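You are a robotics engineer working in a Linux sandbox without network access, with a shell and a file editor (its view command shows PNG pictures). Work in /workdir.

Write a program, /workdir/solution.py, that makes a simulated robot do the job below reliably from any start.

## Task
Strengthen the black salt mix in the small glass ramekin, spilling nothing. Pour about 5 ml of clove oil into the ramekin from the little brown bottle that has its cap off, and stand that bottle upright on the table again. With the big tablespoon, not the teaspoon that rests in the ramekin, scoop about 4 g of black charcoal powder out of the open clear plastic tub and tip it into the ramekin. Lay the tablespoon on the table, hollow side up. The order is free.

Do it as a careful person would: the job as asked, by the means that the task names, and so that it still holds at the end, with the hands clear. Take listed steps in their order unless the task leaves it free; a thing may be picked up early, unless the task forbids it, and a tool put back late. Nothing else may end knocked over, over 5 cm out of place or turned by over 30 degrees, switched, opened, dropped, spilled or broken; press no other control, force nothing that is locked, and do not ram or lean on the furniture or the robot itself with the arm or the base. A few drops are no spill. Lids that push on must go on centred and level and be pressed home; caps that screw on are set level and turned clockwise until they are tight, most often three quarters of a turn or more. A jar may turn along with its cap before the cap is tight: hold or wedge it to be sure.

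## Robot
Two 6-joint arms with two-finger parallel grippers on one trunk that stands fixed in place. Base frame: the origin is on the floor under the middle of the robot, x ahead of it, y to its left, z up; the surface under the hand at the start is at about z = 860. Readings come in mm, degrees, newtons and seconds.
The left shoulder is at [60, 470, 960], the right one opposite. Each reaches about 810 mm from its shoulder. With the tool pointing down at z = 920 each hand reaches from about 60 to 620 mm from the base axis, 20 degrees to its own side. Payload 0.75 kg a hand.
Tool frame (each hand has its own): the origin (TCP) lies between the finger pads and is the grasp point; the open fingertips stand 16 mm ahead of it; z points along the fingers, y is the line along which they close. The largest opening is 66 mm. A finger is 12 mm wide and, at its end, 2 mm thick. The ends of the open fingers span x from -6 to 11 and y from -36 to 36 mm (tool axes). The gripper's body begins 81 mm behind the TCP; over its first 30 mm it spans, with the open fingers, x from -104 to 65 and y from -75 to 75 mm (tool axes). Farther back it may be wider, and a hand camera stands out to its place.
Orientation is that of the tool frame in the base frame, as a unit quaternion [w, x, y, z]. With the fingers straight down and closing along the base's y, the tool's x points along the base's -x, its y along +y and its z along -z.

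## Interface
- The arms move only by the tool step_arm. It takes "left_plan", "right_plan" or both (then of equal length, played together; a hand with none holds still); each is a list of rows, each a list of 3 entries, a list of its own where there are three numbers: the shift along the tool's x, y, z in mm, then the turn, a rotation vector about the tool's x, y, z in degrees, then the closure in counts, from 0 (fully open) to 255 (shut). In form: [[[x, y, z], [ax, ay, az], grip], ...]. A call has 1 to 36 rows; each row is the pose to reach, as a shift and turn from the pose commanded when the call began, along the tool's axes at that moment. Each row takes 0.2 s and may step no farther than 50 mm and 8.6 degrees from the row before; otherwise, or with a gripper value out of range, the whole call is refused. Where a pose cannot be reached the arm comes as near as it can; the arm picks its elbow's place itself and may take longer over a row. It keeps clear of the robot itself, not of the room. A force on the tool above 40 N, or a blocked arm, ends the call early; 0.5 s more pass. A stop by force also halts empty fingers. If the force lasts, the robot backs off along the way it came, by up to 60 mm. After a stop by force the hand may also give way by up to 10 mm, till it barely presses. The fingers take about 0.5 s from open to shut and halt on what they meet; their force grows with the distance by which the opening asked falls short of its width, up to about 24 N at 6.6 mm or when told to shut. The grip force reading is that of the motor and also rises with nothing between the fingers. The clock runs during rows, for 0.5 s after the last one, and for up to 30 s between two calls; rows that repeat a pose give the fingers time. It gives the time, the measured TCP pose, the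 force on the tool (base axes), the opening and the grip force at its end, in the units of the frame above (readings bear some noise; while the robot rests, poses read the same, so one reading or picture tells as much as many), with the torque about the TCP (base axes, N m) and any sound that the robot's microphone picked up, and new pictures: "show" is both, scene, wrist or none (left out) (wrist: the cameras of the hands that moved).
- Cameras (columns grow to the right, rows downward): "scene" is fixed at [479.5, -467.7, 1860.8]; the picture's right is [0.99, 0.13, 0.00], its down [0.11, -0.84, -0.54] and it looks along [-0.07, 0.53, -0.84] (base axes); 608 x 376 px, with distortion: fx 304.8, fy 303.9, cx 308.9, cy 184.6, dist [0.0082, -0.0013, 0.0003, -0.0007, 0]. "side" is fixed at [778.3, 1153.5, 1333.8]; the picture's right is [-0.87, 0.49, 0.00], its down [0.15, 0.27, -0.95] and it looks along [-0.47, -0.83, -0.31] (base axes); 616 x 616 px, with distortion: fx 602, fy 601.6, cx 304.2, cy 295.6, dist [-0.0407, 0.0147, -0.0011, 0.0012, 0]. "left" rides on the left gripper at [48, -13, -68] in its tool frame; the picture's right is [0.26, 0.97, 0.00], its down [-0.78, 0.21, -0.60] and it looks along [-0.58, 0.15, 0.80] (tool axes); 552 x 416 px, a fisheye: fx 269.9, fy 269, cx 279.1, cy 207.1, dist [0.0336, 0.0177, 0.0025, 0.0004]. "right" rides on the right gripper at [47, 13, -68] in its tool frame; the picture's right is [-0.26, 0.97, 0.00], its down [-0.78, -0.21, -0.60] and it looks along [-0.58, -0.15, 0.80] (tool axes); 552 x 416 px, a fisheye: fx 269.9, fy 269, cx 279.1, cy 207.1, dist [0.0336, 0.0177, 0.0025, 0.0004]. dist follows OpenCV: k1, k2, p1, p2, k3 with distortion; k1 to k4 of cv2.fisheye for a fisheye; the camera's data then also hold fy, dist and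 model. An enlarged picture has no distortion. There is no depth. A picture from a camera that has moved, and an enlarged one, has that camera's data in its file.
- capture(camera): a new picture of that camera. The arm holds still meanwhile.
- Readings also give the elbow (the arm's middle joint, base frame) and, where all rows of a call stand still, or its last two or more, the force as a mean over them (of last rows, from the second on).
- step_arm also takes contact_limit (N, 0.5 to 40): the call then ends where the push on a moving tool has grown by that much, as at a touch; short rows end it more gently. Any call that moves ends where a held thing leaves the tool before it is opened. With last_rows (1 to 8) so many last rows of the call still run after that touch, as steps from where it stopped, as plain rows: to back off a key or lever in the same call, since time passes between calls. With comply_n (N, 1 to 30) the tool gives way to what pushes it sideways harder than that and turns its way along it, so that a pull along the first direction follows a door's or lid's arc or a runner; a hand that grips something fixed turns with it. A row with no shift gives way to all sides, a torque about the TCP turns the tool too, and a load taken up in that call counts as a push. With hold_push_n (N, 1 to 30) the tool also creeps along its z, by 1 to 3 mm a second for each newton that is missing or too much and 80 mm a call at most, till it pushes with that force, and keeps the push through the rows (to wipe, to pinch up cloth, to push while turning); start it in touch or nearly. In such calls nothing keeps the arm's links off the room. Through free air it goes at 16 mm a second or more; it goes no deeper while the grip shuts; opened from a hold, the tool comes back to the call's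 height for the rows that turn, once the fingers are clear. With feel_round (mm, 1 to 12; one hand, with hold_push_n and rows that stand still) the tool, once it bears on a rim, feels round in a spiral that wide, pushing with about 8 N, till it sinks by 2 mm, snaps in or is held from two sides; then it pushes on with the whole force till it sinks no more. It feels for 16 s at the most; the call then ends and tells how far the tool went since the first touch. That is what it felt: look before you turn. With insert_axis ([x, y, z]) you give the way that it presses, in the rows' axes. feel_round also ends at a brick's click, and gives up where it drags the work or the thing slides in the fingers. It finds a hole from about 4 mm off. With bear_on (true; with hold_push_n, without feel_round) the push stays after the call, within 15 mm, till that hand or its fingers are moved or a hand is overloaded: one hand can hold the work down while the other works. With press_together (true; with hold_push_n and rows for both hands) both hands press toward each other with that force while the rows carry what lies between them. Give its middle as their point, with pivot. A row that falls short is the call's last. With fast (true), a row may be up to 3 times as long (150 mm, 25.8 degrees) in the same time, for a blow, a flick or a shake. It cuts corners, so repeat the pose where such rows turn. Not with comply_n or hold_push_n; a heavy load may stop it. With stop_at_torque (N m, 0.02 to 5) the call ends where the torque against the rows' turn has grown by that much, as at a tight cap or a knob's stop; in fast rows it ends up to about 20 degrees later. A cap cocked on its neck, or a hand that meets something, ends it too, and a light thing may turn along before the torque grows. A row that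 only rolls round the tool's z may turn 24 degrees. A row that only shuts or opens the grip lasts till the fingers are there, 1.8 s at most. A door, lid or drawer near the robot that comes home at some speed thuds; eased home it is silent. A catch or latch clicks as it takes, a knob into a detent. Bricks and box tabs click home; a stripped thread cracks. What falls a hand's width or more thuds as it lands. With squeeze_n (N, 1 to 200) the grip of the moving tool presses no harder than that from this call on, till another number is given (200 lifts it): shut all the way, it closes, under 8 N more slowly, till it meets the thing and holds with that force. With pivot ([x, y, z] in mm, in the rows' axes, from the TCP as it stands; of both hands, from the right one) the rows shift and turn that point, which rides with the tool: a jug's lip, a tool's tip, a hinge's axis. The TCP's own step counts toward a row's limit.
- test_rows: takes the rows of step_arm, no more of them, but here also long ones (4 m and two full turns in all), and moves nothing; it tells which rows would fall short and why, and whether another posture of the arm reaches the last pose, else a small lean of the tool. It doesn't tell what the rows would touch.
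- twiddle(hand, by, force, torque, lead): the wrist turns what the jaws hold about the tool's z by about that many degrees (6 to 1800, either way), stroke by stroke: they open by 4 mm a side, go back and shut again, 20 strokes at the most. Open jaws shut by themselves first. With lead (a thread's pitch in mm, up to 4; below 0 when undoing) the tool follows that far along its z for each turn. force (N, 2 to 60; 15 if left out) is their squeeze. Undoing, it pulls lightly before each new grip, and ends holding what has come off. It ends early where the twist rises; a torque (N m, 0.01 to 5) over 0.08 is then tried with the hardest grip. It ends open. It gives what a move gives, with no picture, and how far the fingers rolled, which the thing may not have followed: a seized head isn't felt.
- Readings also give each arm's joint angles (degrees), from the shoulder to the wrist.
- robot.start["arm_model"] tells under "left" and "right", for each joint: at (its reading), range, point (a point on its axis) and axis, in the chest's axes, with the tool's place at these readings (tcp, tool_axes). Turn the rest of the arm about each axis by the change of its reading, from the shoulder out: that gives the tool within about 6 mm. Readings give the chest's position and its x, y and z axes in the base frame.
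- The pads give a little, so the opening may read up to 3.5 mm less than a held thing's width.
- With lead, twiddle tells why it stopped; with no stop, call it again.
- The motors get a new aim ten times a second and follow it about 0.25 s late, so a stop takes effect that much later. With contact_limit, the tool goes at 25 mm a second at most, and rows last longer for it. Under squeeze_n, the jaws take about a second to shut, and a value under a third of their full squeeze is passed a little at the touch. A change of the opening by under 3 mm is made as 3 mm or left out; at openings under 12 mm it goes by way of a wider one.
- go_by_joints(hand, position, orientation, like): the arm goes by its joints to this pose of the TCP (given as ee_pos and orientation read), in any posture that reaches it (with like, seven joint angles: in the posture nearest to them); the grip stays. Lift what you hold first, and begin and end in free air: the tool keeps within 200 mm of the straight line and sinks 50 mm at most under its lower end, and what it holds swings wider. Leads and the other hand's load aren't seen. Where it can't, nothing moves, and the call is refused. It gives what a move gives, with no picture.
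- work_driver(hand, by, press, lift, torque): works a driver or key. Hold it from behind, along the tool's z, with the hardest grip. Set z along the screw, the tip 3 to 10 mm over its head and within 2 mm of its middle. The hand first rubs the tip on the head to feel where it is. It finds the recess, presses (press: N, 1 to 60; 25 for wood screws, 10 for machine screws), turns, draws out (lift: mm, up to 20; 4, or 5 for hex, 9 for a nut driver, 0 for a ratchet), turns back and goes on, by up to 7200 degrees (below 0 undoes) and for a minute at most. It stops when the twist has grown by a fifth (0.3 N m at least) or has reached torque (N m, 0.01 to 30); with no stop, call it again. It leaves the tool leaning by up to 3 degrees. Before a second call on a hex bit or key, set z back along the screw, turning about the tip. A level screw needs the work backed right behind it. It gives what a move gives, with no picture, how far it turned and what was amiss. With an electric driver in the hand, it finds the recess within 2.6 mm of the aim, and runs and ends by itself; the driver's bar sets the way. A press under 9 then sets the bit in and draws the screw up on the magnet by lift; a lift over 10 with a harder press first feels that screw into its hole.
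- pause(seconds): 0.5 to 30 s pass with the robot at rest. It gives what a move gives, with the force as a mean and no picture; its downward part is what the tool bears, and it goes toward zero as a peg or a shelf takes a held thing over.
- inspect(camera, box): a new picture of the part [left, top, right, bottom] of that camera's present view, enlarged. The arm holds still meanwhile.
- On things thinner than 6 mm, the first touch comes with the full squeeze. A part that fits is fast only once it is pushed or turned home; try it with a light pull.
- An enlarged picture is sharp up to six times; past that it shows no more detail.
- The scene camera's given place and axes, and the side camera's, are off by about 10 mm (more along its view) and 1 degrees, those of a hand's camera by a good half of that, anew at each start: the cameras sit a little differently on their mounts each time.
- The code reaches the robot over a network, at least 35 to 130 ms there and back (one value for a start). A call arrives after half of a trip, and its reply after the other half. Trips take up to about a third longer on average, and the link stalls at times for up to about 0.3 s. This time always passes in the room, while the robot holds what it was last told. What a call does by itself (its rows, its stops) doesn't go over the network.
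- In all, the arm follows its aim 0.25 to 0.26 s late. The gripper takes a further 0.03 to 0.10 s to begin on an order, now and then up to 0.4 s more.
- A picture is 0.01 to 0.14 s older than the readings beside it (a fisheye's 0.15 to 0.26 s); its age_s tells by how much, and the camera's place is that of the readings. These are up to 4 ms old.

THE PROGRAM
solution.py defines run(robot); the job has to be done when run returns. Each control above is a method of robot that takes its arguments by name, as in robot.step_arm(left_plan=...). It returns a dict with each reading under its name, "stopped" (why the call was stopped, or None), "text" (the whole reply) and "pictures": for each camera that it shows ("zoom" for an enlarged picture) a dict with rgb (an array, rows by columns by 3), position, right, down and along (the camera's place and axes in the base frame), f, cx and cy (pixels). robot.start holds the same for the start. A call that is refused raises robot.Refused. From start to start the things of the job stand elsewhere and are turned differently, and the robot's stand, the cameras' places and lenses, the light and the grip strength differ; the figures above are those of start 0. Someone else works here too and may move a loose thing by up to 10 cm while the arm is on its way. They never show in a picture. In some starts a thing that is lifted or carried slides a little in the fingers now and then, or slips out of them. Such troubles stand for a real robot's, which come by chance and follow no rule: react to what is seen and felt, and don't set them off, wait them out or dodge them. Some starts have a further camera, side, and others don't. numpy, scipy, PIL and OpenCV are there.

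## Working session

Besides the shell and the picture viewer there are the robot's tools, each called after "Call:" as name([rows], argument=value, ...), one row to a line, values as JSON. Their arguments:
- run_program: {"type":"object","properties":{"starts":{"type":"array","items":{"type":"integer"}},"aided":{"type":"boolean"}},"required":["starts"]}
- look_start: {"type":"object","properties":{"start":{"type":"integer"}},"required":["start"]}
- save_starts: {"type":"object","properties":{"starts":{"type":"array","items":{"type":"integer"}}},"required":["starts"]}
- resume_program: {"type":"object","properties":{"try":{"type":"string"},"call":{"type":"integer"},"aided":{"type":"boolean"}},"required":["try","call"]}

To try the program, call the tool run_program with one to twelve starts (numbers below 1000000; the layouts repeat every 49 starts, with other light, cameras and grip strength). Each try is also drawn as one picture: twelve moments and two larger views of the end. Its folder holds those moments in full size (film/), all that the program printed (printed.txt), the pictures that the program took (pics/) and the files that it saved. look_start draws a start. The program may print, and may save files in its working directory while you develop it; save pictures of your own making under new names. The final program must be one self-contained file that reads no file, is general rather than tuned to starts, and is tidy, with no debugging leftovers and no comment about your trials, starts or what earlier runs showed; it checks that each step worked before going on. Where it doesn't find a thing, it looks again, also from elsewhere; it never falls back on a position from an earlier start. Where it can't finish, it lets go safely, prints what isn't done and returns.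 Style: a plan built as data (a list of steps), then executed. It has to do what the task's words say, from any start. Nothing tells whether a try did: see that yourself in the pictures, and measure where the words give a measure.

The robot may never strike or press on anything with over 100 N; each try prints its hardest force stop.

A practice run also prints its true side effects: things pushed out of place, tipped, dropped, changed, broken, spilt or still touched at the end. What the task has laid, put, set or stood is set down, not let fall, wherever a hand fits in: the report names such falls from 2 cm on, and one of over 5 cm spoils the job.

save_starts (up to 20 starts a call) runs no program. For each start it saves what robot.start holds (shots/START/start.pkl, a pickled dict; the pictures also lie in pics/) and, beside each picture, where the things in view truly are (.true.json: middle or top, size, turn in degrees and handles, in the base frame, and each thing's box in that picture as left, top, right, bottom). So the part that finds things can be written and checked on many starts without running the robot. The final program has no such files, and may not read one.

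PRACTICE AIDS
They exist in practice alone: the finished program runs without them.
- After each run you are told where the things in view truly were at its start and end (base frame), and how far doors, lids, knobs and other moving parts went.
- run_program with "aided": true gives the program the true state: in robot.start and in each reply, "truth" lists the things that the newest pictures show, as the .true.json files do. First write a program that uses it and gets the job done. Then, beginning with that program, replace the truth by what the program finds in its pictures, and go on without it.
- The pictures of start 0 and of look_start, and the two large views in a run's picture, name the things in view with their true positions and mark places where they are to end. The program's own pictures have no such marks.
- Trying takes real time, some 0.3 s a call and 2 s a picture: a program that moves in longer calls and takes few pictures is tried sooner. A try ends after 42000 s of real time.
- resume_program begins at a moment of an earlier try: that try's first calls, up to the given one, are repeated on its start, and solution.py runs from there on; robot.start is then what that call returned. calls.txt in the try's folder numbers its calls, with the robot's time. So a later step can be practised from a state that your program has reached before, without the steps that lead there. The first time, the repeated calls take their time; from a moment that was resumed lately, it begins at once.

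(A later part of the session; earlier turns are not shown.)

```bash
cd /workdir && cat src/a_geom.py src/b_arm.py
```

```text
import cv2
import numpy as np
from scipy import ndimage
from scipy.optimize import least_squares
from scipy.spatial.transform import Rotation

UP = np.array([0.0, 0.0, 1.0])


# ---------------------------------------------------------------- geometry

def unit(v):
    v = np.asarray(v, float)
    return v / np.linalg.norm(v, axis=-1, keepdims=True)


def turn(vector):
    """Rotation matrix of a rotation vector in degrees."""
    return Rotation.from_rotvec(np.asarray(vector, float), degrees=True).as_matrix()


def turn_vector(matrix):
    return Rotation.from_matrix(matrix).as_rotvec(degrees=True)


def pose(axes=None, origin=(0, 0, 0)):
    out = np.eye(4)
    if axes is not None:
        out[:3, :3] = axes
    out[:3, 3] = origin
    return out


def inverse(t):
    return pose(t[:3, :3].T, -t[:3, :3].T @ t[:3, 3])


def apply(t, points):
    return np.asarray(points, float) @ t[:3, :3].T + t[:3, 3]


def shifted(t, shift):
    return pose(None, shift) @ t


def turned_about(t, vector, point):
    r = turn(vector)
    return pose(r, point - r @ point) @ t


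def blend(a, b, share):
    r = a[:3, :3] @ turn(share * turn_vector(a[:3, :3].T @ b[:3, :3]))
    return pose(r, a[:3, 3] + share * (b[:3, 3] - a[:3, 3]))


def gap(a, b):
    """Distance in mm and angle in degrees between two poses."""
    return (np.linalg.norm(a[:3, 3] - b[:3, 3]),
            np.linalg.norm(turn_vector(a[:3, :3].T @ b[:3, :3])))


def level(heading):
    return np.array([np.cos(np.radians(heading)), np.sin(np.radians(heading)), 0.0])


def heading_of(v):
    return np.degrees(np.arctan2(v[1], v[0]))


def wrap(angle):
    return (angle + 180.0) % 360.0 - 180.0


def tool_axes(heading, pitch, roll=0.0):
    """Fingers point along heading, pitch degrees below level; roll 0 has the camera underneath."""
    return turn([0, 0, heading]) @ turn([0, 90 + pitch, 0]) @ turn([0, 0, roll])


# ---------------------------------------------------------------- cameras

class View:
    """A picture with its lens and the pose of its camera."""

    def __init__(self, picture):
        self.rgb = np.asarray(picture["rgb"], np.uint8)
        self.height, self.width = self.rgb.shape[:2]
        self.focal = np.array([picture["f"], picture.get("fy", picture["f"])], float)
        self.centre = np.array([picture["cx"], picture["cy"]], float)
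        self.model = picture.get("model")
        self.dist = np.asarray(picture.get("dist", np.zeros(5)), float)
        u, _, vt = np.linalg.svd(np.column_stack([picture[k] for k in ("right", "down", "along")]))
        self.pose = pose(u @ vt, picture["position"])
        self.covered = np.zeros((self.height, self.width), np.uint8)

    def lens(self, local):
        """Pixels of points given in the camera's own axes."""
        x, y, z = local[..., 0], local[..., 1], local[..., 2]
        k = self.dist
        if self.model == "fisheye":
            r = np.hypot(x, y) + 1e-9
            a = np.arctan2(r, z)
            s = a * a
            scale = a * (1 + s * (k[0] + s * (k[1] + s * (k[2] + s * k[3])))) / r
            x, y = x * scale, y * scale
        else:
            z = np.maximum(z, 0.3 * np.hypot(x, y) + 1e-6)
            x, y = x / z, y / z
            if self.model == "radial":
                s = np.minimum(x * x + y * y, 2.0)
                scale = 1 + s * (k[0] + s * (k[1] + s * k[4]))
                x, y = (x * scale + 2 * k[2] * x * y + k[3] * (s + 2 * x * x),
                        y * scale + 2 * k[3] * x * y + k[2] * (s + 2 * y * y))
        return np.stack([x, y], -1) * self.focal + self.centre

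    def pixels(self, points):
        return self.lens(apply(inverse(self.pose), points))

    def rays(self, pixels):
        pixels = np.asarray(pixels, float)
        m = (pixels - self.centre) / self.focal
        if self.model == "fisheye":
            r = np.linalg.norm(m, axis=-1, keepdims=True) + 1e-9
            table = np.linspace(0, 1.6, 400)
            bent = table * np.polyval(np.r_[self.dist[3::-1], 1.0], table ** 2)
            a = np.interp(r, bent, table)
            local = np.concatenate([m / r * np.sin(a), np.cos(a)], -1)
        else:
            if self.model == "radial":
                m = cv2.undistortPoints(m.reshape(-1, 1, 2), np.eye(3), self.dist).reshape(m.shape)
            local = unit(np.concatenate([m, np.ones_like(m[..., :1])], -1))
        return local @ self.pose[:3, :3].T

    def on_plane(self, pixels, z):
        rays = self.rays(pixels)
        return self.pose[:3, 3] + rays * (z - self.pose[2, 3]) / rays[..., 2:]

    def inside(self, pixels, margin=0):
        u, v = pixels[..., 0], pixels[..., 1]
        return (u >= margin) & (v >= margin) & (u <= self.width - 1 - margin) & (v <= self.height - 1 - margin)


# ---------------------------------------------------------------- kinematics

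class Kinematics:
    """Closed-form model of one arm, with its measures taken from the robot's own description."""

    def __init__(self, start, side):
        model = start["arm_model"][side]
        points = np.array(model["point"]) + start["chest position"]
        self.shoulder = points[1]
        self.upper = np.linalg.norm(points[3] - points[1])
        self.fore = np.linalg.norm(points[5] - points[3])
        self.hand = np.linalg.norm(np.array(model["tcp"]) + start["chest position"] - points[5])
        self.lean = np.degrees(np.arcsin((points[3, 2] - points[1, 2]) / self.upper)) + model["at"][1]
        mirror = np.sign(model["axis"][0][2])
        self.signs = np.array([mirror, 1, 1, 1, mirror, 1, mirror])
        self.limits = np.array(model["range"], float)

    def forward(self, joints):
        q = np.asarray(joints) * self.signs
        base = turn([0, 0, q[0]])
        elbow = self.shoulder + base @ turn([0, q[1] - self.lean, 0]) @ [self.upper, 0, 0]
        fore = base @ turn([0, q[1] + q[3], 0])
        axes = fore @ turn([0, 0, q[4]]) @ turn([0, q[5], 0]) @ turn([0, 0, q[6]])
        return pose(axes, elbow + self.fore * fore[:, 2] + self.hand * axes[:, 2])

    def solve(self, target, flipped=False):
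        """Joint angles for a tool pose, and the room in degrees or mm that is left to the nearest limit."""
        w = target[:3, 3] - self.hand * target[:3, 2] - self.shoulder
        far = np.linalg.norm(w)
        bend = np.arccos(np.clip((far ** 2 - self.upper ** 2 - self.fore ** 2) / (2 * self.upper * self.fore), -1, 1))
        rise = np.arcsin(w[2] / far) + np.arctan2(self.fore * np.sin(bend), self.upper + self.fore * np.cos(bend))
        yaw, slope = np.arctan2(w[1], w[0]), np.pi / 2 - rise + bend
        cy, sy, cs, ss = np.cos(yaw), np.sin(yaw), np.cos(slope), np.sin(slope)
        m = np.array([[cy * cs, sy * cs, -ss], [-sy, cy, 0], [cy * ss, sy * ss, cs]]) @ target[:3, :3]
        s = -1.0 if flipped else 1.0
        lift = np.radians(self.lean) - rise
        q = self.signs * np.degrees([yaw, lift, 0, slope - lift, np.arctan2(s * m[1, 2], s * m[0, 2]),
                                     s * np.arccos(np.clip(m[2, 2], -1, 1)), np.arctan2(s * m[2, 1], -s * m[2, 0])])
        room = np.delete(np.minimum(q - self.limits[:, 0], self.limits[:, 1] - q), 2).min()
        return q, min(room, self.upper + self.fore - far)


# ---------------------------------------------------------------- arms

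TABLE = 860.0


class Trouble(Exception):
    """A step did not work."""


class Stopped(Trouble):
    """The robot ended a move early."""


class Link:
    """The robot and its newest readings."""

    def __init__(self, robot):
        self.robot, self.reply = robot, robot.start


class Arm:
    """Moves one arm through true poses, allowing for its joints' offsets, sag and friction."""

    def __init__(self, link, side):
        self.link, self.robot, self.side = link, link.robot, side
        self.kin = Kinematics(self.robot.start, side)
        self.outward = np.sign(self.kin.shoulder[1])
        self.offsets = np.zeros(7)
        self.base = np.eye(4)
        self.mount = np.eye(4)
        self.sense = np.zeros(7)
        self.learnt = {-1: np.zeros(7), 1: np.zeros(7)}
        self.command = self.kin.forward(self.joints - self.droop(self.joints, self.sense))
        self.grip = 0

    def reading(self, name):
        return np.array(self.link.reply[f"{self.side}_{name}"], float)

    @property
    def joints(self):
        return self.reading("joint angles")

    @property
    def pose(self):
        return self.correction(self.joints) @ self.read_pose()

    def read_pose(self):
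        return pose(Rotation.from_quat(np.roll(self.reading("orientation"), -1)).as_matrix(), self.reading("ee_pos"))

    def forward(self, joints):
        return self.base @ self.kin.forward(joints + self.offsets)

    def correction(self, joints):
        return self.forward(joints) @ inverse(self.kin.forward(joints))

    def solve(self, target):
        """Joint readings that put the tool at a true pose, and the room left to limits and singular postures."""
        q = self.kin.solve(inverse(self.base) @ target)[0] - self.offsets
        room = np.delete(np.minimum(q - self.kin.limits[:, 0], self.kin.limits[:, 1] - q), 2).min()
        return q, min(room - 2, q[3] - 24, q[5] - 10)

    def droop(self, q, sense):
        """By how much each joint rests off its command after moving in the given sense."""
        kin, t = self.kin, self.kin.forward(q)
        out = level(q[0] * kin.signs[0])
        wrist = t[:3, 3] - kin.hand * t[:3, 2] - kin.shoulder
        elbow = kin.upper * np.cos(np.radians(q[1] - kin.lean))
        fore = unit(wrist - elbow * out + kin.upper * np.sin(np.radians(q[1] - kin.lean)) * UP)
        hand = np.cross(UP, 0.88 * t[:3, 2] - 0.09 * t[:3, 0])
        hand_out = hand @ np.cross(UP, out)
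        load_shoulder = 0.00917 * elbow + 0.0125 * wrist @ out + hand_out
        load_elbow = 0.0125 * (wrist @ out - elbow) + hand_out
        hinge = np.cross(fore, t[:3, 2])
        sag = np.array([0, 0.2 + 0.16 * load_shoulder, 0, 0.085 * load_elbow, 0.48 * hand @ fore * kin.signs[4],
                        0.38 * hand @ hinge / (np.linalg.norm(hinge) + 1e-6), 0])
        friction = np.array([0.17, 0.48 + 0.088 * abs(load_shoulder), 0, 0.45, 0.23, 0.26, 0.28])
        return sag - sense * friction + ((1 + sense) * self.learnt[1] + (1 - sense) * self.learnt[-1]) / 2

    def line(self, targets, step, degrees, since=None):
        """Joint readings along straight stretches through the target poses."""
        rows, a = [], self.pose if since is None else since
        for b in targets:
            far, angle = gap(a, b)
            count = int(max(far / step, angle / degrees, 1) + 0.9)
            for i in range(count):
                q, room = self.solve(blend(a, b, (i + 1) / count))
                if room < -1.5:
                    raise Trouble(f"the {self.side} arm cannot reach a pose on its way")
                rows.append(q)
            a = b
        return rows

    def play(self, rows, **options):
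        """Run through joint readings, one a row, leading each joint by its sag and friction."""
        aims, rest, sense, previous = [], self.joints, self.sense.copy(), self.command
        travelled = np.zeros(7)
        for q in rows:
            moving = np.abs(q - rest) > np.where(np.sign(q - rest) == sense, 0.0, 0.09)
            travelled = np.where(moving & (np.sign(q - rest) != sense), 0, travelled) + moving * np.abs(q - rest)
            sense = np.where(moving, np.sign(q - rest), sense)
            rest = np.where(moving, q, rest)
            lead = np.clip(rest - self.droop(rest, sense), self.kin.limits[:, 0], self.kin.limits[:, 1])
            aim = self.kin.forward(lead)
            far, angle = gap(previous, aim)
            count = int(max(far / 45, angle / 8.3)) + 1
            aims += [blend(previous, aim, (i + 1) / count) for i in range(count)]
            previous = aim
        self.send(aims, **options)
        self.sense = sense
        miss = np.clip(self.joints - rest, -0.5, 0.5)
        for way in (-1, 1):
            learn = (sense == way) & (travelled > 0.05) & (np.abs(self.joints - rest).max() < 1.0)
            self.learnt[way] = np.clip(self.learnt[way] + 0.5 * miss * learn, -0.8, 0.8)

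    def send(self, aims, **options):
        for first in range(0, len(aims), 36):
            part, back = aims[first:first + 36], inverse(self.command)
            plan = [[(back @ t)[:3, 3].tolist(), turn_vector((back @ t)[:3, :3]).tolist(), int(self.grip)] for t in part]
            self.link.reply = self.robot.step_arm(**{self.side + "_plan": plan}, **options)
            self.command = part[-1]
            if self.link.reply["stopped"]:
                self.sense = np.zeros(7)
                self.command = self.kin.forward(self.joints - self.droop(self.joints, self.sense))
                raise Stopped(f"the {self.side} arm stopped: {self.link.reply['stopped']}")

    def move(self, *targets, step=25.0, degrees=7.0, **options):
        self.play(self.line(targets, step, degrees), **options)

    def settle(self, target, within=1.0, point=(0, 0, 0), tries=4):
        """Correct until a point that rides with the tool is where the target pose puts it."""
        for _ in range(tries):
            if np.linalg.norm(apply(self.pose, point) - apply(target, point)) < within:
                break
            self.play([self.solve(target)[0]] * 2)

    def rest(self):
        """Take the lead off the joints, so that friction holds them still."""
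        self.sense = np.zeros(7)
        self.send([self.kin.forward(self.joints - self.droop(self.joints, self.sense))])

    def swing(self, goal, since=None, step=40.0, degrees=7.5):
        """Joint readings along a straight line in joint space."""
        since = self.joints if since is None else since
        probes = [self.kin.forward(since + (goal - since) * s) for s in np.linspace(0, 1, 9)]
        far, angle = np.max([gap(a, b) for a, b in zip(probes, probes[1:])], 0) * 8
        count = int(max(far / step, angle / degrees, np.abs(goal - since).max() / 10)) + 1
        return [since + (goal - since) * (i + 1) / count for i in range(count)]

    def open_to(self, width, **options):
        self.grip = int(np.clip(round(255 * (1 - width / 66.0)), 0, 255))
        self.send([self.command] * 3, **options)

    def view(self, picture):
        """A picture of this hand's camera, placed where the camera truly is."""
        view = View(picture)
        view.arm, view.joints, view.read = self, self.joints, view.pose
        view.pose = self.correction(view.joints) @ view.read @ self.mount
        return view

    def look(self):
        return self.view(self.robot.capture(camera=self.side)["pictures"][self.side])


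class FixedCamera:
    """The scene camera, with the same ways of looking as a hand's."""

    def __init__(self, robot, name):
        self.robot, self.side = robot, name
        self.mount = np.eye(4)

    def correction(self, joints):
        return np.eye(4)

    def view(self, picture):
        view = View(picture)
        view.arm, view.joints, view.read = self, None, view.pose
        view.pose = view.read @ self.mount
        return view

    def look(self):
        return self.view(self.robot.capture(camera=self.side)["pictures"][self.side])
```

```bash
cd /workdir && cat src/c_calib.py src/d_shapes.py src/e_vision.py
```

```text
# ---------------------------------------------------------------- self-calibration on the table's grain

GRAIN_CELL = 1.5
GRAIN_GRID = np.stack(np.meshgrid(np.arange(200, 830, GRAIN_CELL), np.arange(-560, 560, GRAIN_CELL), [TABLE],
                                  indexing="ij"), -1)[:, :, 0]


def blur(image, sigma):
    return cv2.GaussianBlur(image, (0, 0), sigma)


def sample(image, pixels):
    """The image's values at pixel places of any shape."""
    flat = np.asarray(pixels, np.float32).reshape(-1, 2)
    padded = np.concatenate([flat, np.zeros((-len(flat) % 512, 2), np.float32)]).reshape(-1, 512, 2)
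    out = cv2.remap(image, padded, None, cv2.INTER_LINEAR, borderMode=cv2.BORDER_REPLICATE)
    return out.reshape(-1, *image.shape[2:])[:len(flat)].reshape(*np.shape(pixels)[:-1], *image.shape[2:])


def grain(view):
    """The wood's grain in a view, laid flat on the table, and where it shows."""
    pixels = view.pixels(GRAIN_GRID)
    flat = sample(view.rgb.astype(np.float32), pixels)
    away = GRAIN_GRID - view.pose[:3, 3]
    coarse = (away ** 2).sum(-1) / np.abs(away[..., 2]) / view.focal[0]
    wood = (flat[..., 0] > 0.6 * np.percentile(view.rgb[..., 0], 85)) & (flat[..., 0] - flat[..., 2] > 25)
    wood &= view.inside(pixels, 2) & (coarse < 3.2)
    wood = cv2.erode(wood.astype(np.uint8), np.ones((5, 5))).astype(np.float32)
    shade = (flat[..., 1] + flat[..., 2]) * wood
    fine = (blur(shade, 0.7) / (blur(wood, 0.7) + 1e-3) - blur(shade, 4) / (blur(wood, 4) + 1e-3)) * wood
    return fine / np.sqrt(blur(fine * fine, 8) / (blur(wood, 8) + 1e-3) + 4), wood


def match_grain(first, second, search, half=16):
    """Pairs of table points at which two flattened views show the same grain."""
    covers = [cv2.blur(mask, (2 * half, 2 * half))[half:-half:half, half:-half:half] for _, mask in (first, second)]
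    places = half * (1 + np.argwhere((covers[0] > 0.85) & (covers[1] > 0.7)))
    padded, found = np.pad(second[0], search), []
    for i, j in places[::1 + len(places) // 120]:
        score = cv2.matchTemplate(padded[i - half:i + half + 2 * search, j - half:j + half + 2 * search],
                                  first[0][i - half:i + half, j - half:j + half], cv2.TM_CCORR_NORMED)
        _, best, _, (x, y) = cv2.minMaxLoc(score)
        if best < 0.55 or min(x, y) == 0 or max(x, y) == 2 * search:
            continue
        c = score[y - 1:y + 2, x - 1:x + 2].astype(float)
        cross = (c[2, 2] + c[0, 0] - c[2, 0] - c[0, 2]) / 4
        curve = np.array([[c[2, 1] + c[0, 1] - 2 * best, cross], [cross, c[1, 2] + c[1, 0] - 2 * best]])
        fine = np.clip(np.linalg.pinv(-curve) @ [c[2, 1] - c[0, 1], c[1, 2] - c[1, 0]] / 2, -1, 1)
        found.append([i, j, i + y - search + fine[0], j + x - search + fine[1]])
    if len(found) < 12:
        return None
    found = np.array(found) - 0.5
    _, agree = cv2.findHomography(found[:, :2], found[:, 2:], cv2.RANSAC, 2.0 if search > 8 else 1.0)
    if agree is None or agree.sum() < 12 or agree.mean() < 0.3:
        return None
    found = found[agree[:, 0] > 0]
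    return [GRAIN_GRID[0, 0] + GRAIN_CELL * np.pad(part, ((0, 0), (0, 1))) for part in (found[:, :2], found[:, 2:])]


def nudge(values):
    return pose(turn(values[:3]), values[3:6])


def landing(camera, rays):
    """Where rays given in a camera's axes meet the table."""
    rays = rays @ camera[:3, :3].T
    return (camera[:2, 3] + rays[:, :2] * (TABLE - camera[2, 3]) / rays[:, 2:]).ravel()


class Calibration:
    """Finds the joints' offsets and the cameras' true mounts that make all views agree on the table's grain."""

    ARM_SPREAD = [0.7, 0.4, 0.4, 3, 1.5, 2] + [1, 1, 1, 5, 5, 9] + [0.4, 0.4, 3, 3, 3]
    FIXED_SPREAD = [1.5, 1.5, 1.5, 10, 10, 18]
    VIEW_SPREAD = np.array([0.04, 0.04, 0.04, 0.25, 0.25, 0.25])

    def __init__(self, arms, fixed):
        self.arms, self.fixed = arms, fixed
        self.spread = np.array(self.ARM_SPREAD * len(arms) + self.FIXED_SPREAD)
        self.values = np.zeros(len(self.spread))

    def install(self, values, views=()):
        """Sets the arms and cameras by these values and returns the poses that they give to the views."""
        parts = np.split(values, len(self.ARM_SPREAD) * np.arange(1, len(self.arms) + 1))
        for arm, p in zip(self.arms, parts):
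            arm.offsets = np.insert(p[:6], 2, 0.0)
            arm.mount = nudge(p[6:12])
            arm.base = turned_about(pose(None, p[14:17]), [p[12], p[13], 0], arm.kin.shoulder)
        self.fixed.mount = nudge(parts[-1])
        return [view.arm.correction(view.joints) @ view.read @ view.arm.mount for view in views]

    @staticmethod
    def link(views, search):
        grains = [grain(view) for view in views]
        masks = np.array([mask[::6, ::6].ravel() for _, mask in grains])
        overlap = masks @ masks.T * (1 - np.eye(len(views)))
        links = []
        for pair in sorted({tuple(sorted((i, j))) for i in range(len(views)) for j in np.argsort(-overlap[i])[:9] if i != j}):
            points = match_grain(grains[pair[0]], grains[pair[1]], search)
            if points is not None:
                links.append([(i, apply(inverse(views[i].pose), p)) for i, p in zip(pair, points)])
        return links

    def improve(self, views, links, slack, soft):
        """One robust Gauss-Newton step on the values and on each view's own slack."""
        count, misses = len(views), []
        normal, pull = np.zeros((6 * count, 6 * count)), np.zeros(6 * count)
        probes = [nudge(1e-3 * e) for e in np.eye(6)]
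        for ends in links:
            spots = [landing(views[i].pose, rays) for i, rays in ends]
            slopes = np.stack([sign * (landing(views[i].pose @ probe, rays) - spot) * 1e3
                               for (i, rays), spot, sign in zip(ends, spots, (1, -1)) for probe in probes], 1)
            miss = spots[0] - spots[1]
            misses.append(np.hypot(miss[::2], miss[1::2]))
            weight = 1 / (1 + (np.repeat(misses[-1], 2) / soft) ** 2)
            columns = np.concatenate([6 * i + np.arange(6) for i, _ in ends])
            normal[np.ix_(columns, columns)] += slopes.T @ (slopes * weight[:, None])
            pull[columns] += slopes.T @ (miss * weight)
        backs = np.array([inverse(t) for t in self.install(self.values, views)])
        moves = [backs @ self.install(self.values + 1e-3 * e, views) for e in np.eye(len(self.values))]
        chain = np.column_stack([np.c_[turn_vector(m[:, :3, :3]), m[:, :3, 3]].ravel() * 1e3 for m in moves] + [np.eye(6 * count)])
        stray = np.mean((slack / self.VIEW_SPREAD) ** 2, 1, keepdims=True)
        prior = np.r_[1 / self.spread ** 2, (1 / self.VIEW_SPREAD ** 2 / (1 + stray / 3)).ravel()]
        step = np.linalg.solve(chain.T @ normal @ chain + np.diag(prior), chain.T @ pull + prior * np.r_[self.values, slack.ravel()])
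        self.values -= step[:len(self.values)]
        slack -= step[len(self.values):].reshape(-1, 6)
        for view, t, own in zip(views, self.install(self.values, views), slack):
            view.pose = t @ nudge(own)
        return np.median(np.concatenate(misses))

    def fit(self, views):
        """Returns the median miss in mm and the views that fit the others."""
        slack = np.zeros((len(views), 6))
        for search, soft in ((40, 4.0), (16, 1.5), (5, 0.7)):
            links = self.link(views, search)
            if not links:
                raise Trouble("the cameras do not agree on the table")
            for scale in (8, 3, 1, 1, 1, 1):
                miss = self.improve(views, links, slack, soft * scale)
        tied = {i for ends in links for i, _ in ends}
        self.slack = slack
        return miss, [v for i, v in enumerate(views) if i in tied and np.abs(slack[i] / self.VIEW_SPREAD).max() < 10]


def enlarge(view, point, radius):
    """A new, enlarged picture of what lies within the radius of a point, by a camera that has not moved since."""
    ring = np.linspace(0, 2 * np.pi, 12)
    towards = unit(point - view.pose[:3, 3])
    across = unit(np.cross(towards, view.pose[:3, 1]))
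    pixels = view.pixels(point + radius * (np.outer(np.cos(ring), across) + np.outer(np.sin(ring), np.cross(towards, across))))
    low = np.clip(np.floor(pixels.min(0)), 0, [view.width - 30, view.height - 30])
    high = np.clip(np.ceil(pixels.max(0)), low + 30, [view.width, view.height])
    reply = view.arm.robot.inspect(camera=view.arm.side, box=[int(v) for v in (*low, *high)])
    return view.arm.view(reply["pictures"]["zoom"])


SURVEY = [  # x, y towards the arm's own side, height over the table, heading towards the middle, pitch, roll
    (330, 350, 290, 0, 97, 0),
    (390, 200, 280, 15, 91, 0),
    (380, 60, 250, 30, 78, 0),
    (390, 90, 190, -25, 72, 0),
    (470, 110, 200, 100, 68, 15),
    (520, 290, 210, 115, 76, 0),
    (440, 190, 190, 35, 48, 125),
    (420, 210, 190, 35, 58, -130),
]


def survey_pose(arm, x, y, height, heading, pitch, roll):
    return pose(tool_axes(-arm.outward * heading, pitch, -arm.outward * roll), [x, arm.outward * y, TABLE + height])


# ---------------------------------------------------------------- shapes, each a list of convex pieces

def circle(radius, z, count=32):
    a = np.linspace(0, 2 * np.pi, count, endpoint=False)
    return np.column_stack([radius * np.cos(a), radius * np.sin(a), np.full(count, float(z))])


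def lofted(sections):
    return [np.vstack(pair) for pair in zip(sections, sections[1:])]


def spoon_section(along, half_width, top, depth):
    a = np.linspace(0, np.pi, 9)
    return np.column_stack([np.full(9, along), half_width * np.cos(a), top - depth * np.sin(a)])


# The tablespoon as it lies on the table, x towards its tip: place, half width, height of the top, depth.
SPOON_PROFILE = np.array([
    (-99.5, 4.8, 2.4, 2), (-96, 6.1, 2.2, 2), (-84, 6.1, 2.0, 2), (-70, 5.9, 2.9, 2), (-55, 5.5, 5.0, 2.2),
    (-35, 4.7, 8.5, 2.3), (-15, 3.8, 12.0, 2.4), (5, 3.0, 15.6, 2.5), (17, 2.6, 17.5, 2.5), (25, 2.7, 18.1, 2.5),
    (31, 3.1, 17.5, 2.5), (36, 4.0, 15.6, 2.5), (38, 7.8, 14.8, 4.5), (42, 13.2, 14.2, 8), (48, 17.8, 13.7, 10.8),
    (56, 20.6, 13.4, 12.7), (65, 21.2, 13.3, 13.3), (75, 19.7, 13.5, 12.6), (85, 16.0, 13.9, 10.3),
    (93, 11.3, 14.4, 7.2), (97, 7.8, 14.7, 4.8), (99.5, 4.5, 15.0, 2)])
SPOON = lofted([spoon_section(*row) for row in SPOON_PROFILE])
SPOON_TIP = np.array([99.5, 0.0, 15.0])
SPOON_BOWL = np.array([67.0, 0.0, 13.5])

BOTTLE_RADIUS, BOTTLE_HEIGHT = 13.0, 60.0
BOTTLE = [np.vstack([circle(11.5, 0), circle(13, 2), circle(13, 37), circle(7.7, 43.5)]),
          np.vstack([circle(7.7, 43), circle(7.7, 59.7)])]

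RAMEKIN_RADIUS, RAMEKIN_HEIGHT = 43.0, 38.0
RAMEKIN = [np.vstack([circle(37, 0, 48), circle(40.5, 4, 48), circle(43, 33, 48), circle(42.7, 37.5, 48)])]
TEASPOON_HANDLE = np.array([(r, 0, 22 + 0.5 * r) for r in np.arange(10.0, 101, 10)])

TUB_RADIUS, TUB_HEIGHT, TUB_RING_HEIGHT = 46.3, 84.0, 70.0
TUB_RING = lofted([np.array([(43.6, 0, 68.6), (46.3, 0, 68.6), (46.3, 0, 71.4), (43.6, 0, 71.4)]) @ turn([0, 0, a]).T
                   for a in range(0, 361, 10)])


def placed(x, y, heading=0.0):
    return pose(turn([0, 0, heading]), [x, y, TABLE])


# ---------------------------------------------------------------- finding things

def fill(mask, pixels):
    cv2.fillConvexPoly(mask, cv2.convexHull(np.round(np.clip(pixels, -4000, 4000) * 8).astype(np.int32)), 1, shift=3)


def in_sight(view, pixels):
    """Which pixels lie in the picture and are not covered by the robot."""
    return view.inside(pixels, 3) & (sample(view.covered, pixels) == 0)


def outline(view, shape, place, spacing):
    """Points of a shape that lie on its silhouette in a view, with the outward normals in the picture."""
    mask = np.zeros((view.height, view.width), np.uint8)
    points, normals = [], []
    corners = np.split(view.pixels(apply(place, np.vstack(shape))), np.cumsum([len(piece) for piece in shape])[:-1])
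    for piece, pixels in zip(shape, corners):
        fill(mask, pixels)
        a = cv2.convexHull(pixels.astype(np.float32), returnPoints=False)[:, 0]
        b = np.roll(a, -1)
        lengths = np.linalg.norm(piece[b] - piece[a], axis=1) + 1e-9
        ends = np.cumsum(lengths)
        stations = np.arange(spacing / 2, ends[-1], spacing)
        k = np.searchsorted(ends, stations)
        points.append(piece[b[k]] + (piece[a[k]] - piece[b[k]]) * ((ends[k] - stations) / lengths[k])[:, None])
        normals.append(unit((pixels[b[k]] - pixels[a[k]])[:, ::-1] * [1, -1] + 1e-9))
    points, normals = np.vstack(points), np.vstack(normals)
    pixels = view.pixels(apply(place, points))
    keep = in_sight(view, pixels) & (sample(mask, pixels + 1.6 * normals) == 0)
    return points[keep], normals[keep]


def edge_profiles(view, shape, place, frame, reach, steps):
    """How much the picture looks like a thing's edge along each normal of its outline, and how a move shifts that."""
    points, normals = outline(view, shape, place, 3.0)
    if len(points) < 8:
        return None
    points = apply(place, points)
    pixels = view.pixels(points)
    scale = view.focal[0] / np.linalg.norm(points.mean(0) - view.pose[:3, 3])
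    pitch = 2 * reach * scale / (steps - 1)
    span = max(pitch, 0.8)
    image = blur(view.rgb.astype(np.float32), 0.6 * span)
    line = pixels[:, None] + normals[:, None] * ((np.arange(steps) - steps // 2) * pitch)[:, None]
    out, aside = normals[:, None] * span, normals[:, None, ::-1] * [1, -1] * max(scale, 1.0)
    change = sum(sample(image, line + out + k * aside) - sample(image, line - out + k * aside) for k in (-1, 0, 1)) / 3
    if shape is TUB_RING:
        strength = np.maximum(-change[..., 2], 0)
    else:
        strength = np.maximum(change[..., 0] - change[..., 2], 0) + 0.25 * np.linalg.norm(change, axis=-1)
    response = strength / (20 + 0.7 * ndimage.maximum_filter1d(strength, int(4 * span / pitch) | 1, axis=1)
                           + 0.3 * strength.max(1, keepdims=True))
    local = apply(inverse(frame), points)
    slopes = np.stack([((view.pixels(apply(frame @ nudge(0.01 * e), local)) - pixels) * normals).sum(1)
                       for e in np.eye(6)], 1) * 100 / pitch
    return response, slopes, np.full(len(points), min(scale, 3.0))


def fit_shape(views, shape, guess, spread, about=None, reaches=(9.0, 3.0, 1.5)):
    """The pose near a guess at which a shape's outline lies on the pictures' edges, and the share of it that does.

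    spread gives the likely turn and shift from the guess, in the axes of the frame `about`.
    """
    about = guess if about is None else about
    spread = np.asarray(spread, float)
    random = np.random.default_rng(0)
    best, width, steps, support = np.zeros(6), spread.copy(), 41, 0.0
    for reach in reaches:
        frame = about @ nudge(best)
        parts = [edge_profiles(view, shape, frame @ inverse(about) @ guess, frame, reach, steps) for view in views]
        parts = [part for part in parts if part is not None]
        if not parts:
            return guess, 0.0
        response, slopes, weight = (np.concatenate(group) for group in zip(*parts))
        response = np.pad(response.astype(np.float32), ((0, 0), (1, 1)))
        rows = np.arange(len(response), dtype=np.float32)
        mean, scatter = np.zeros(6), np.diag(width)
        for count, smooth in ((1500, 1.5), (500, 1.0), (400, 0.7), (300, 0.3), (300, 0.3), (300, 0.3)):
            trials = np.vstack([mean, mean + random.standard_normal((count, len(scatter))) @ scatter])
            columns = (trials @ slopes.T + steps // 2 + 1).astype(np.float32)
            values = cv2.remap(ndimage.gaussian_filter1d(response, smooth, axis=1), columns,
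                               np.tile(rows, (len(trials), 1)), cv2.INTER_LINEAR) @ weight / weight.sum()
            order = np.argsort(0.002 * (((best + trials) / (spread + 1e-9)) ** 2).sum(1) - values)[:25]
            mean, support = trials[order[0]], values[order[0]]
            scatter = (trials[order] - mean) / 5
        best = best + mean
        width = np.minimum(spread, 0.25 * reach / np.sqrt(np.mean((slopes * 2 * reach / steps) ** 2, 0) + 1e-9) / 2)
    return about @ nudge(best) @ inverse(about) @ guess, float(support)


PLAN_CELL = 3.0
PLAN_GRID = np.stack(np.meshgrid(np.arange(130, 900, PLAN_CELL), np.arange(-720, 720, PLAN_CELL), [TABLE],
                                 indexing="ij"), -1)[:, :, 0]


def traits(view):
    """For each pixel, how far it is unlike wood, dark, and a thin white line."""
    rgb = view.rgb.astype(np.float32)
    bright = np.percentile(rgb[..., 0], 85)
    warmth = rgb[..., 0] - rgb[..., 2]
    usual = np.median(warmth[rgb[..., 0] > 0.75 * bright])
    size = int(np.clip(view.focal[0] * 9 / (view.pose[2, 3] - TABLE), 5, 31)) | 1
    line = cv2.morphologyEx(rgb[..., 2], cv2.MORPH_TOPHAT, np.ones((size, size)))
    return np.clip(np.dstack([(0.8 - warmth / max(usual, 60)) / 0.35, (0.6 - rgb[..., 0] / bright) / 0.2,
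                              (line - 15) / 35]), 0, 1).astype(np.float32)


class Plan:
    """What several views agree on in level slices over the table."""

    def __init__(self, views):
        self.views = [(view, traits(view)) for view in views]
        self.slices = {}

    def at(self, height):
        if height not in self.slices:
            total, count = 0.0, 0.15
            for view, image in self.views:
                pixels = view.pixels(PLAN_GRID + height * UP)
                seen = in_sight(view, pixels)[..., None]
                total, count = total + sample(image, pixels) * seen, count + seen
            self.slices[height] = ((total / count) ** 2).astype(np.float32)
        return self.slices[height]

    def ring(self, trait, height, inner, outer):
        half = int(outer / PLAN_CELL) + 1
        radius = np.hypot(*np.mgrid[-half:half + 1, -half:half + 1]) * PLAN_CELL
        kernel = ((radius >= inner) & (radius <= outer)).astype(np.float32)
        return cv2.filter2D(self.at(height)[..., trait], -1, kernel / kernel.sum())

    def probe(self, height, offsets):
        image = np.ascontiguousarray(self.at(height)[..., 0])
        return sum(cv2.warpAffine(image, np.array([[1, 0, -y / PLAN_CELL], [0, 1, -x / PLAN_CELL]]), image.shape[::-1])
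                   for x, y in offsets) / len(offsets)

    def tub(self):
        return self.ring(2, 70, 43.2, 46.7) * (0.3 + self.ring(1, 14, 0, 28)), None

    def ramekin(self):
        clear = (1 - self.ring(0, 14, 52, 62)) * (1 - self.ring(1, 80, 0, 25))
        return self.ring(1, 14, 12, 33) * clear - 2 * self.ring(2, 70, 43.2, 46.7), None

    def bottle(self):
        body = np.minimum(self.ring(0, 14, 0, 9), self.ring(1, 42, 0, 6)) * self.ring(1, 54, 0, 4)
        return body * (1 - self.ring(0, 54, 15, 21)) * (1 - self.ring(1, 14, 21, 27)), None

    def spoon(self):
        scores, headings = [], np.arange(0, 360, 4)
        for heading in headings:
            def part(height, points):
                return self.probe(height, np.array(points) @ turn([0, 0, heading])[:2, :2].T)

            handle = np.minimum(part(3, [(-88, 0), (-72, 0), (-56, 0)]), 0.2 + part(14, [(-15, 0), (0, 0), (15, 0)]))
            beside = np.maximum(*[part(3, [(-80, y), (-50, y), (-20, y), (10, y)]) for y in (-16, 16)])
            bowl = part(14, [(50, 0), (66, 12), (66, -12), (86, 0)])
            scores.append(np.maximum(handle - beside, 0) * bowl * (1 - part(14, [(66, 34), (66, -34), (113, 0)])))
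        return np.max(scores, 0), headings[np.argmax(scores, 0)]

    def candidates(self, name, count):
        score, headings = getattr(self, name)()
        peaks = np.argwhere((score == ndimage.maximum_filter(score, 15)) & (score > max(0.02, 0.3 * score.max())))
        peaks = sorted(map(tuple, peaks), key=lambda k: -score[k])[:count]
        return [(placed(*PLAN_GRID[k][:2], 0.0 if headings is None else headings[k]), score[k]) for k in peaks]


SHAPES = {"tub": TUB_RING, "ramekin": RAMEKIN, "bottle": BOTTLE, "spoon": SPOON}


def fit_on_table(views, name, guess, doubt=4.0):
    return fit_shape(views, SHAPES[name], guess, [0, 0, 0.6 * doubt * (name == "spoon"), doubt, doubt, 0])
```

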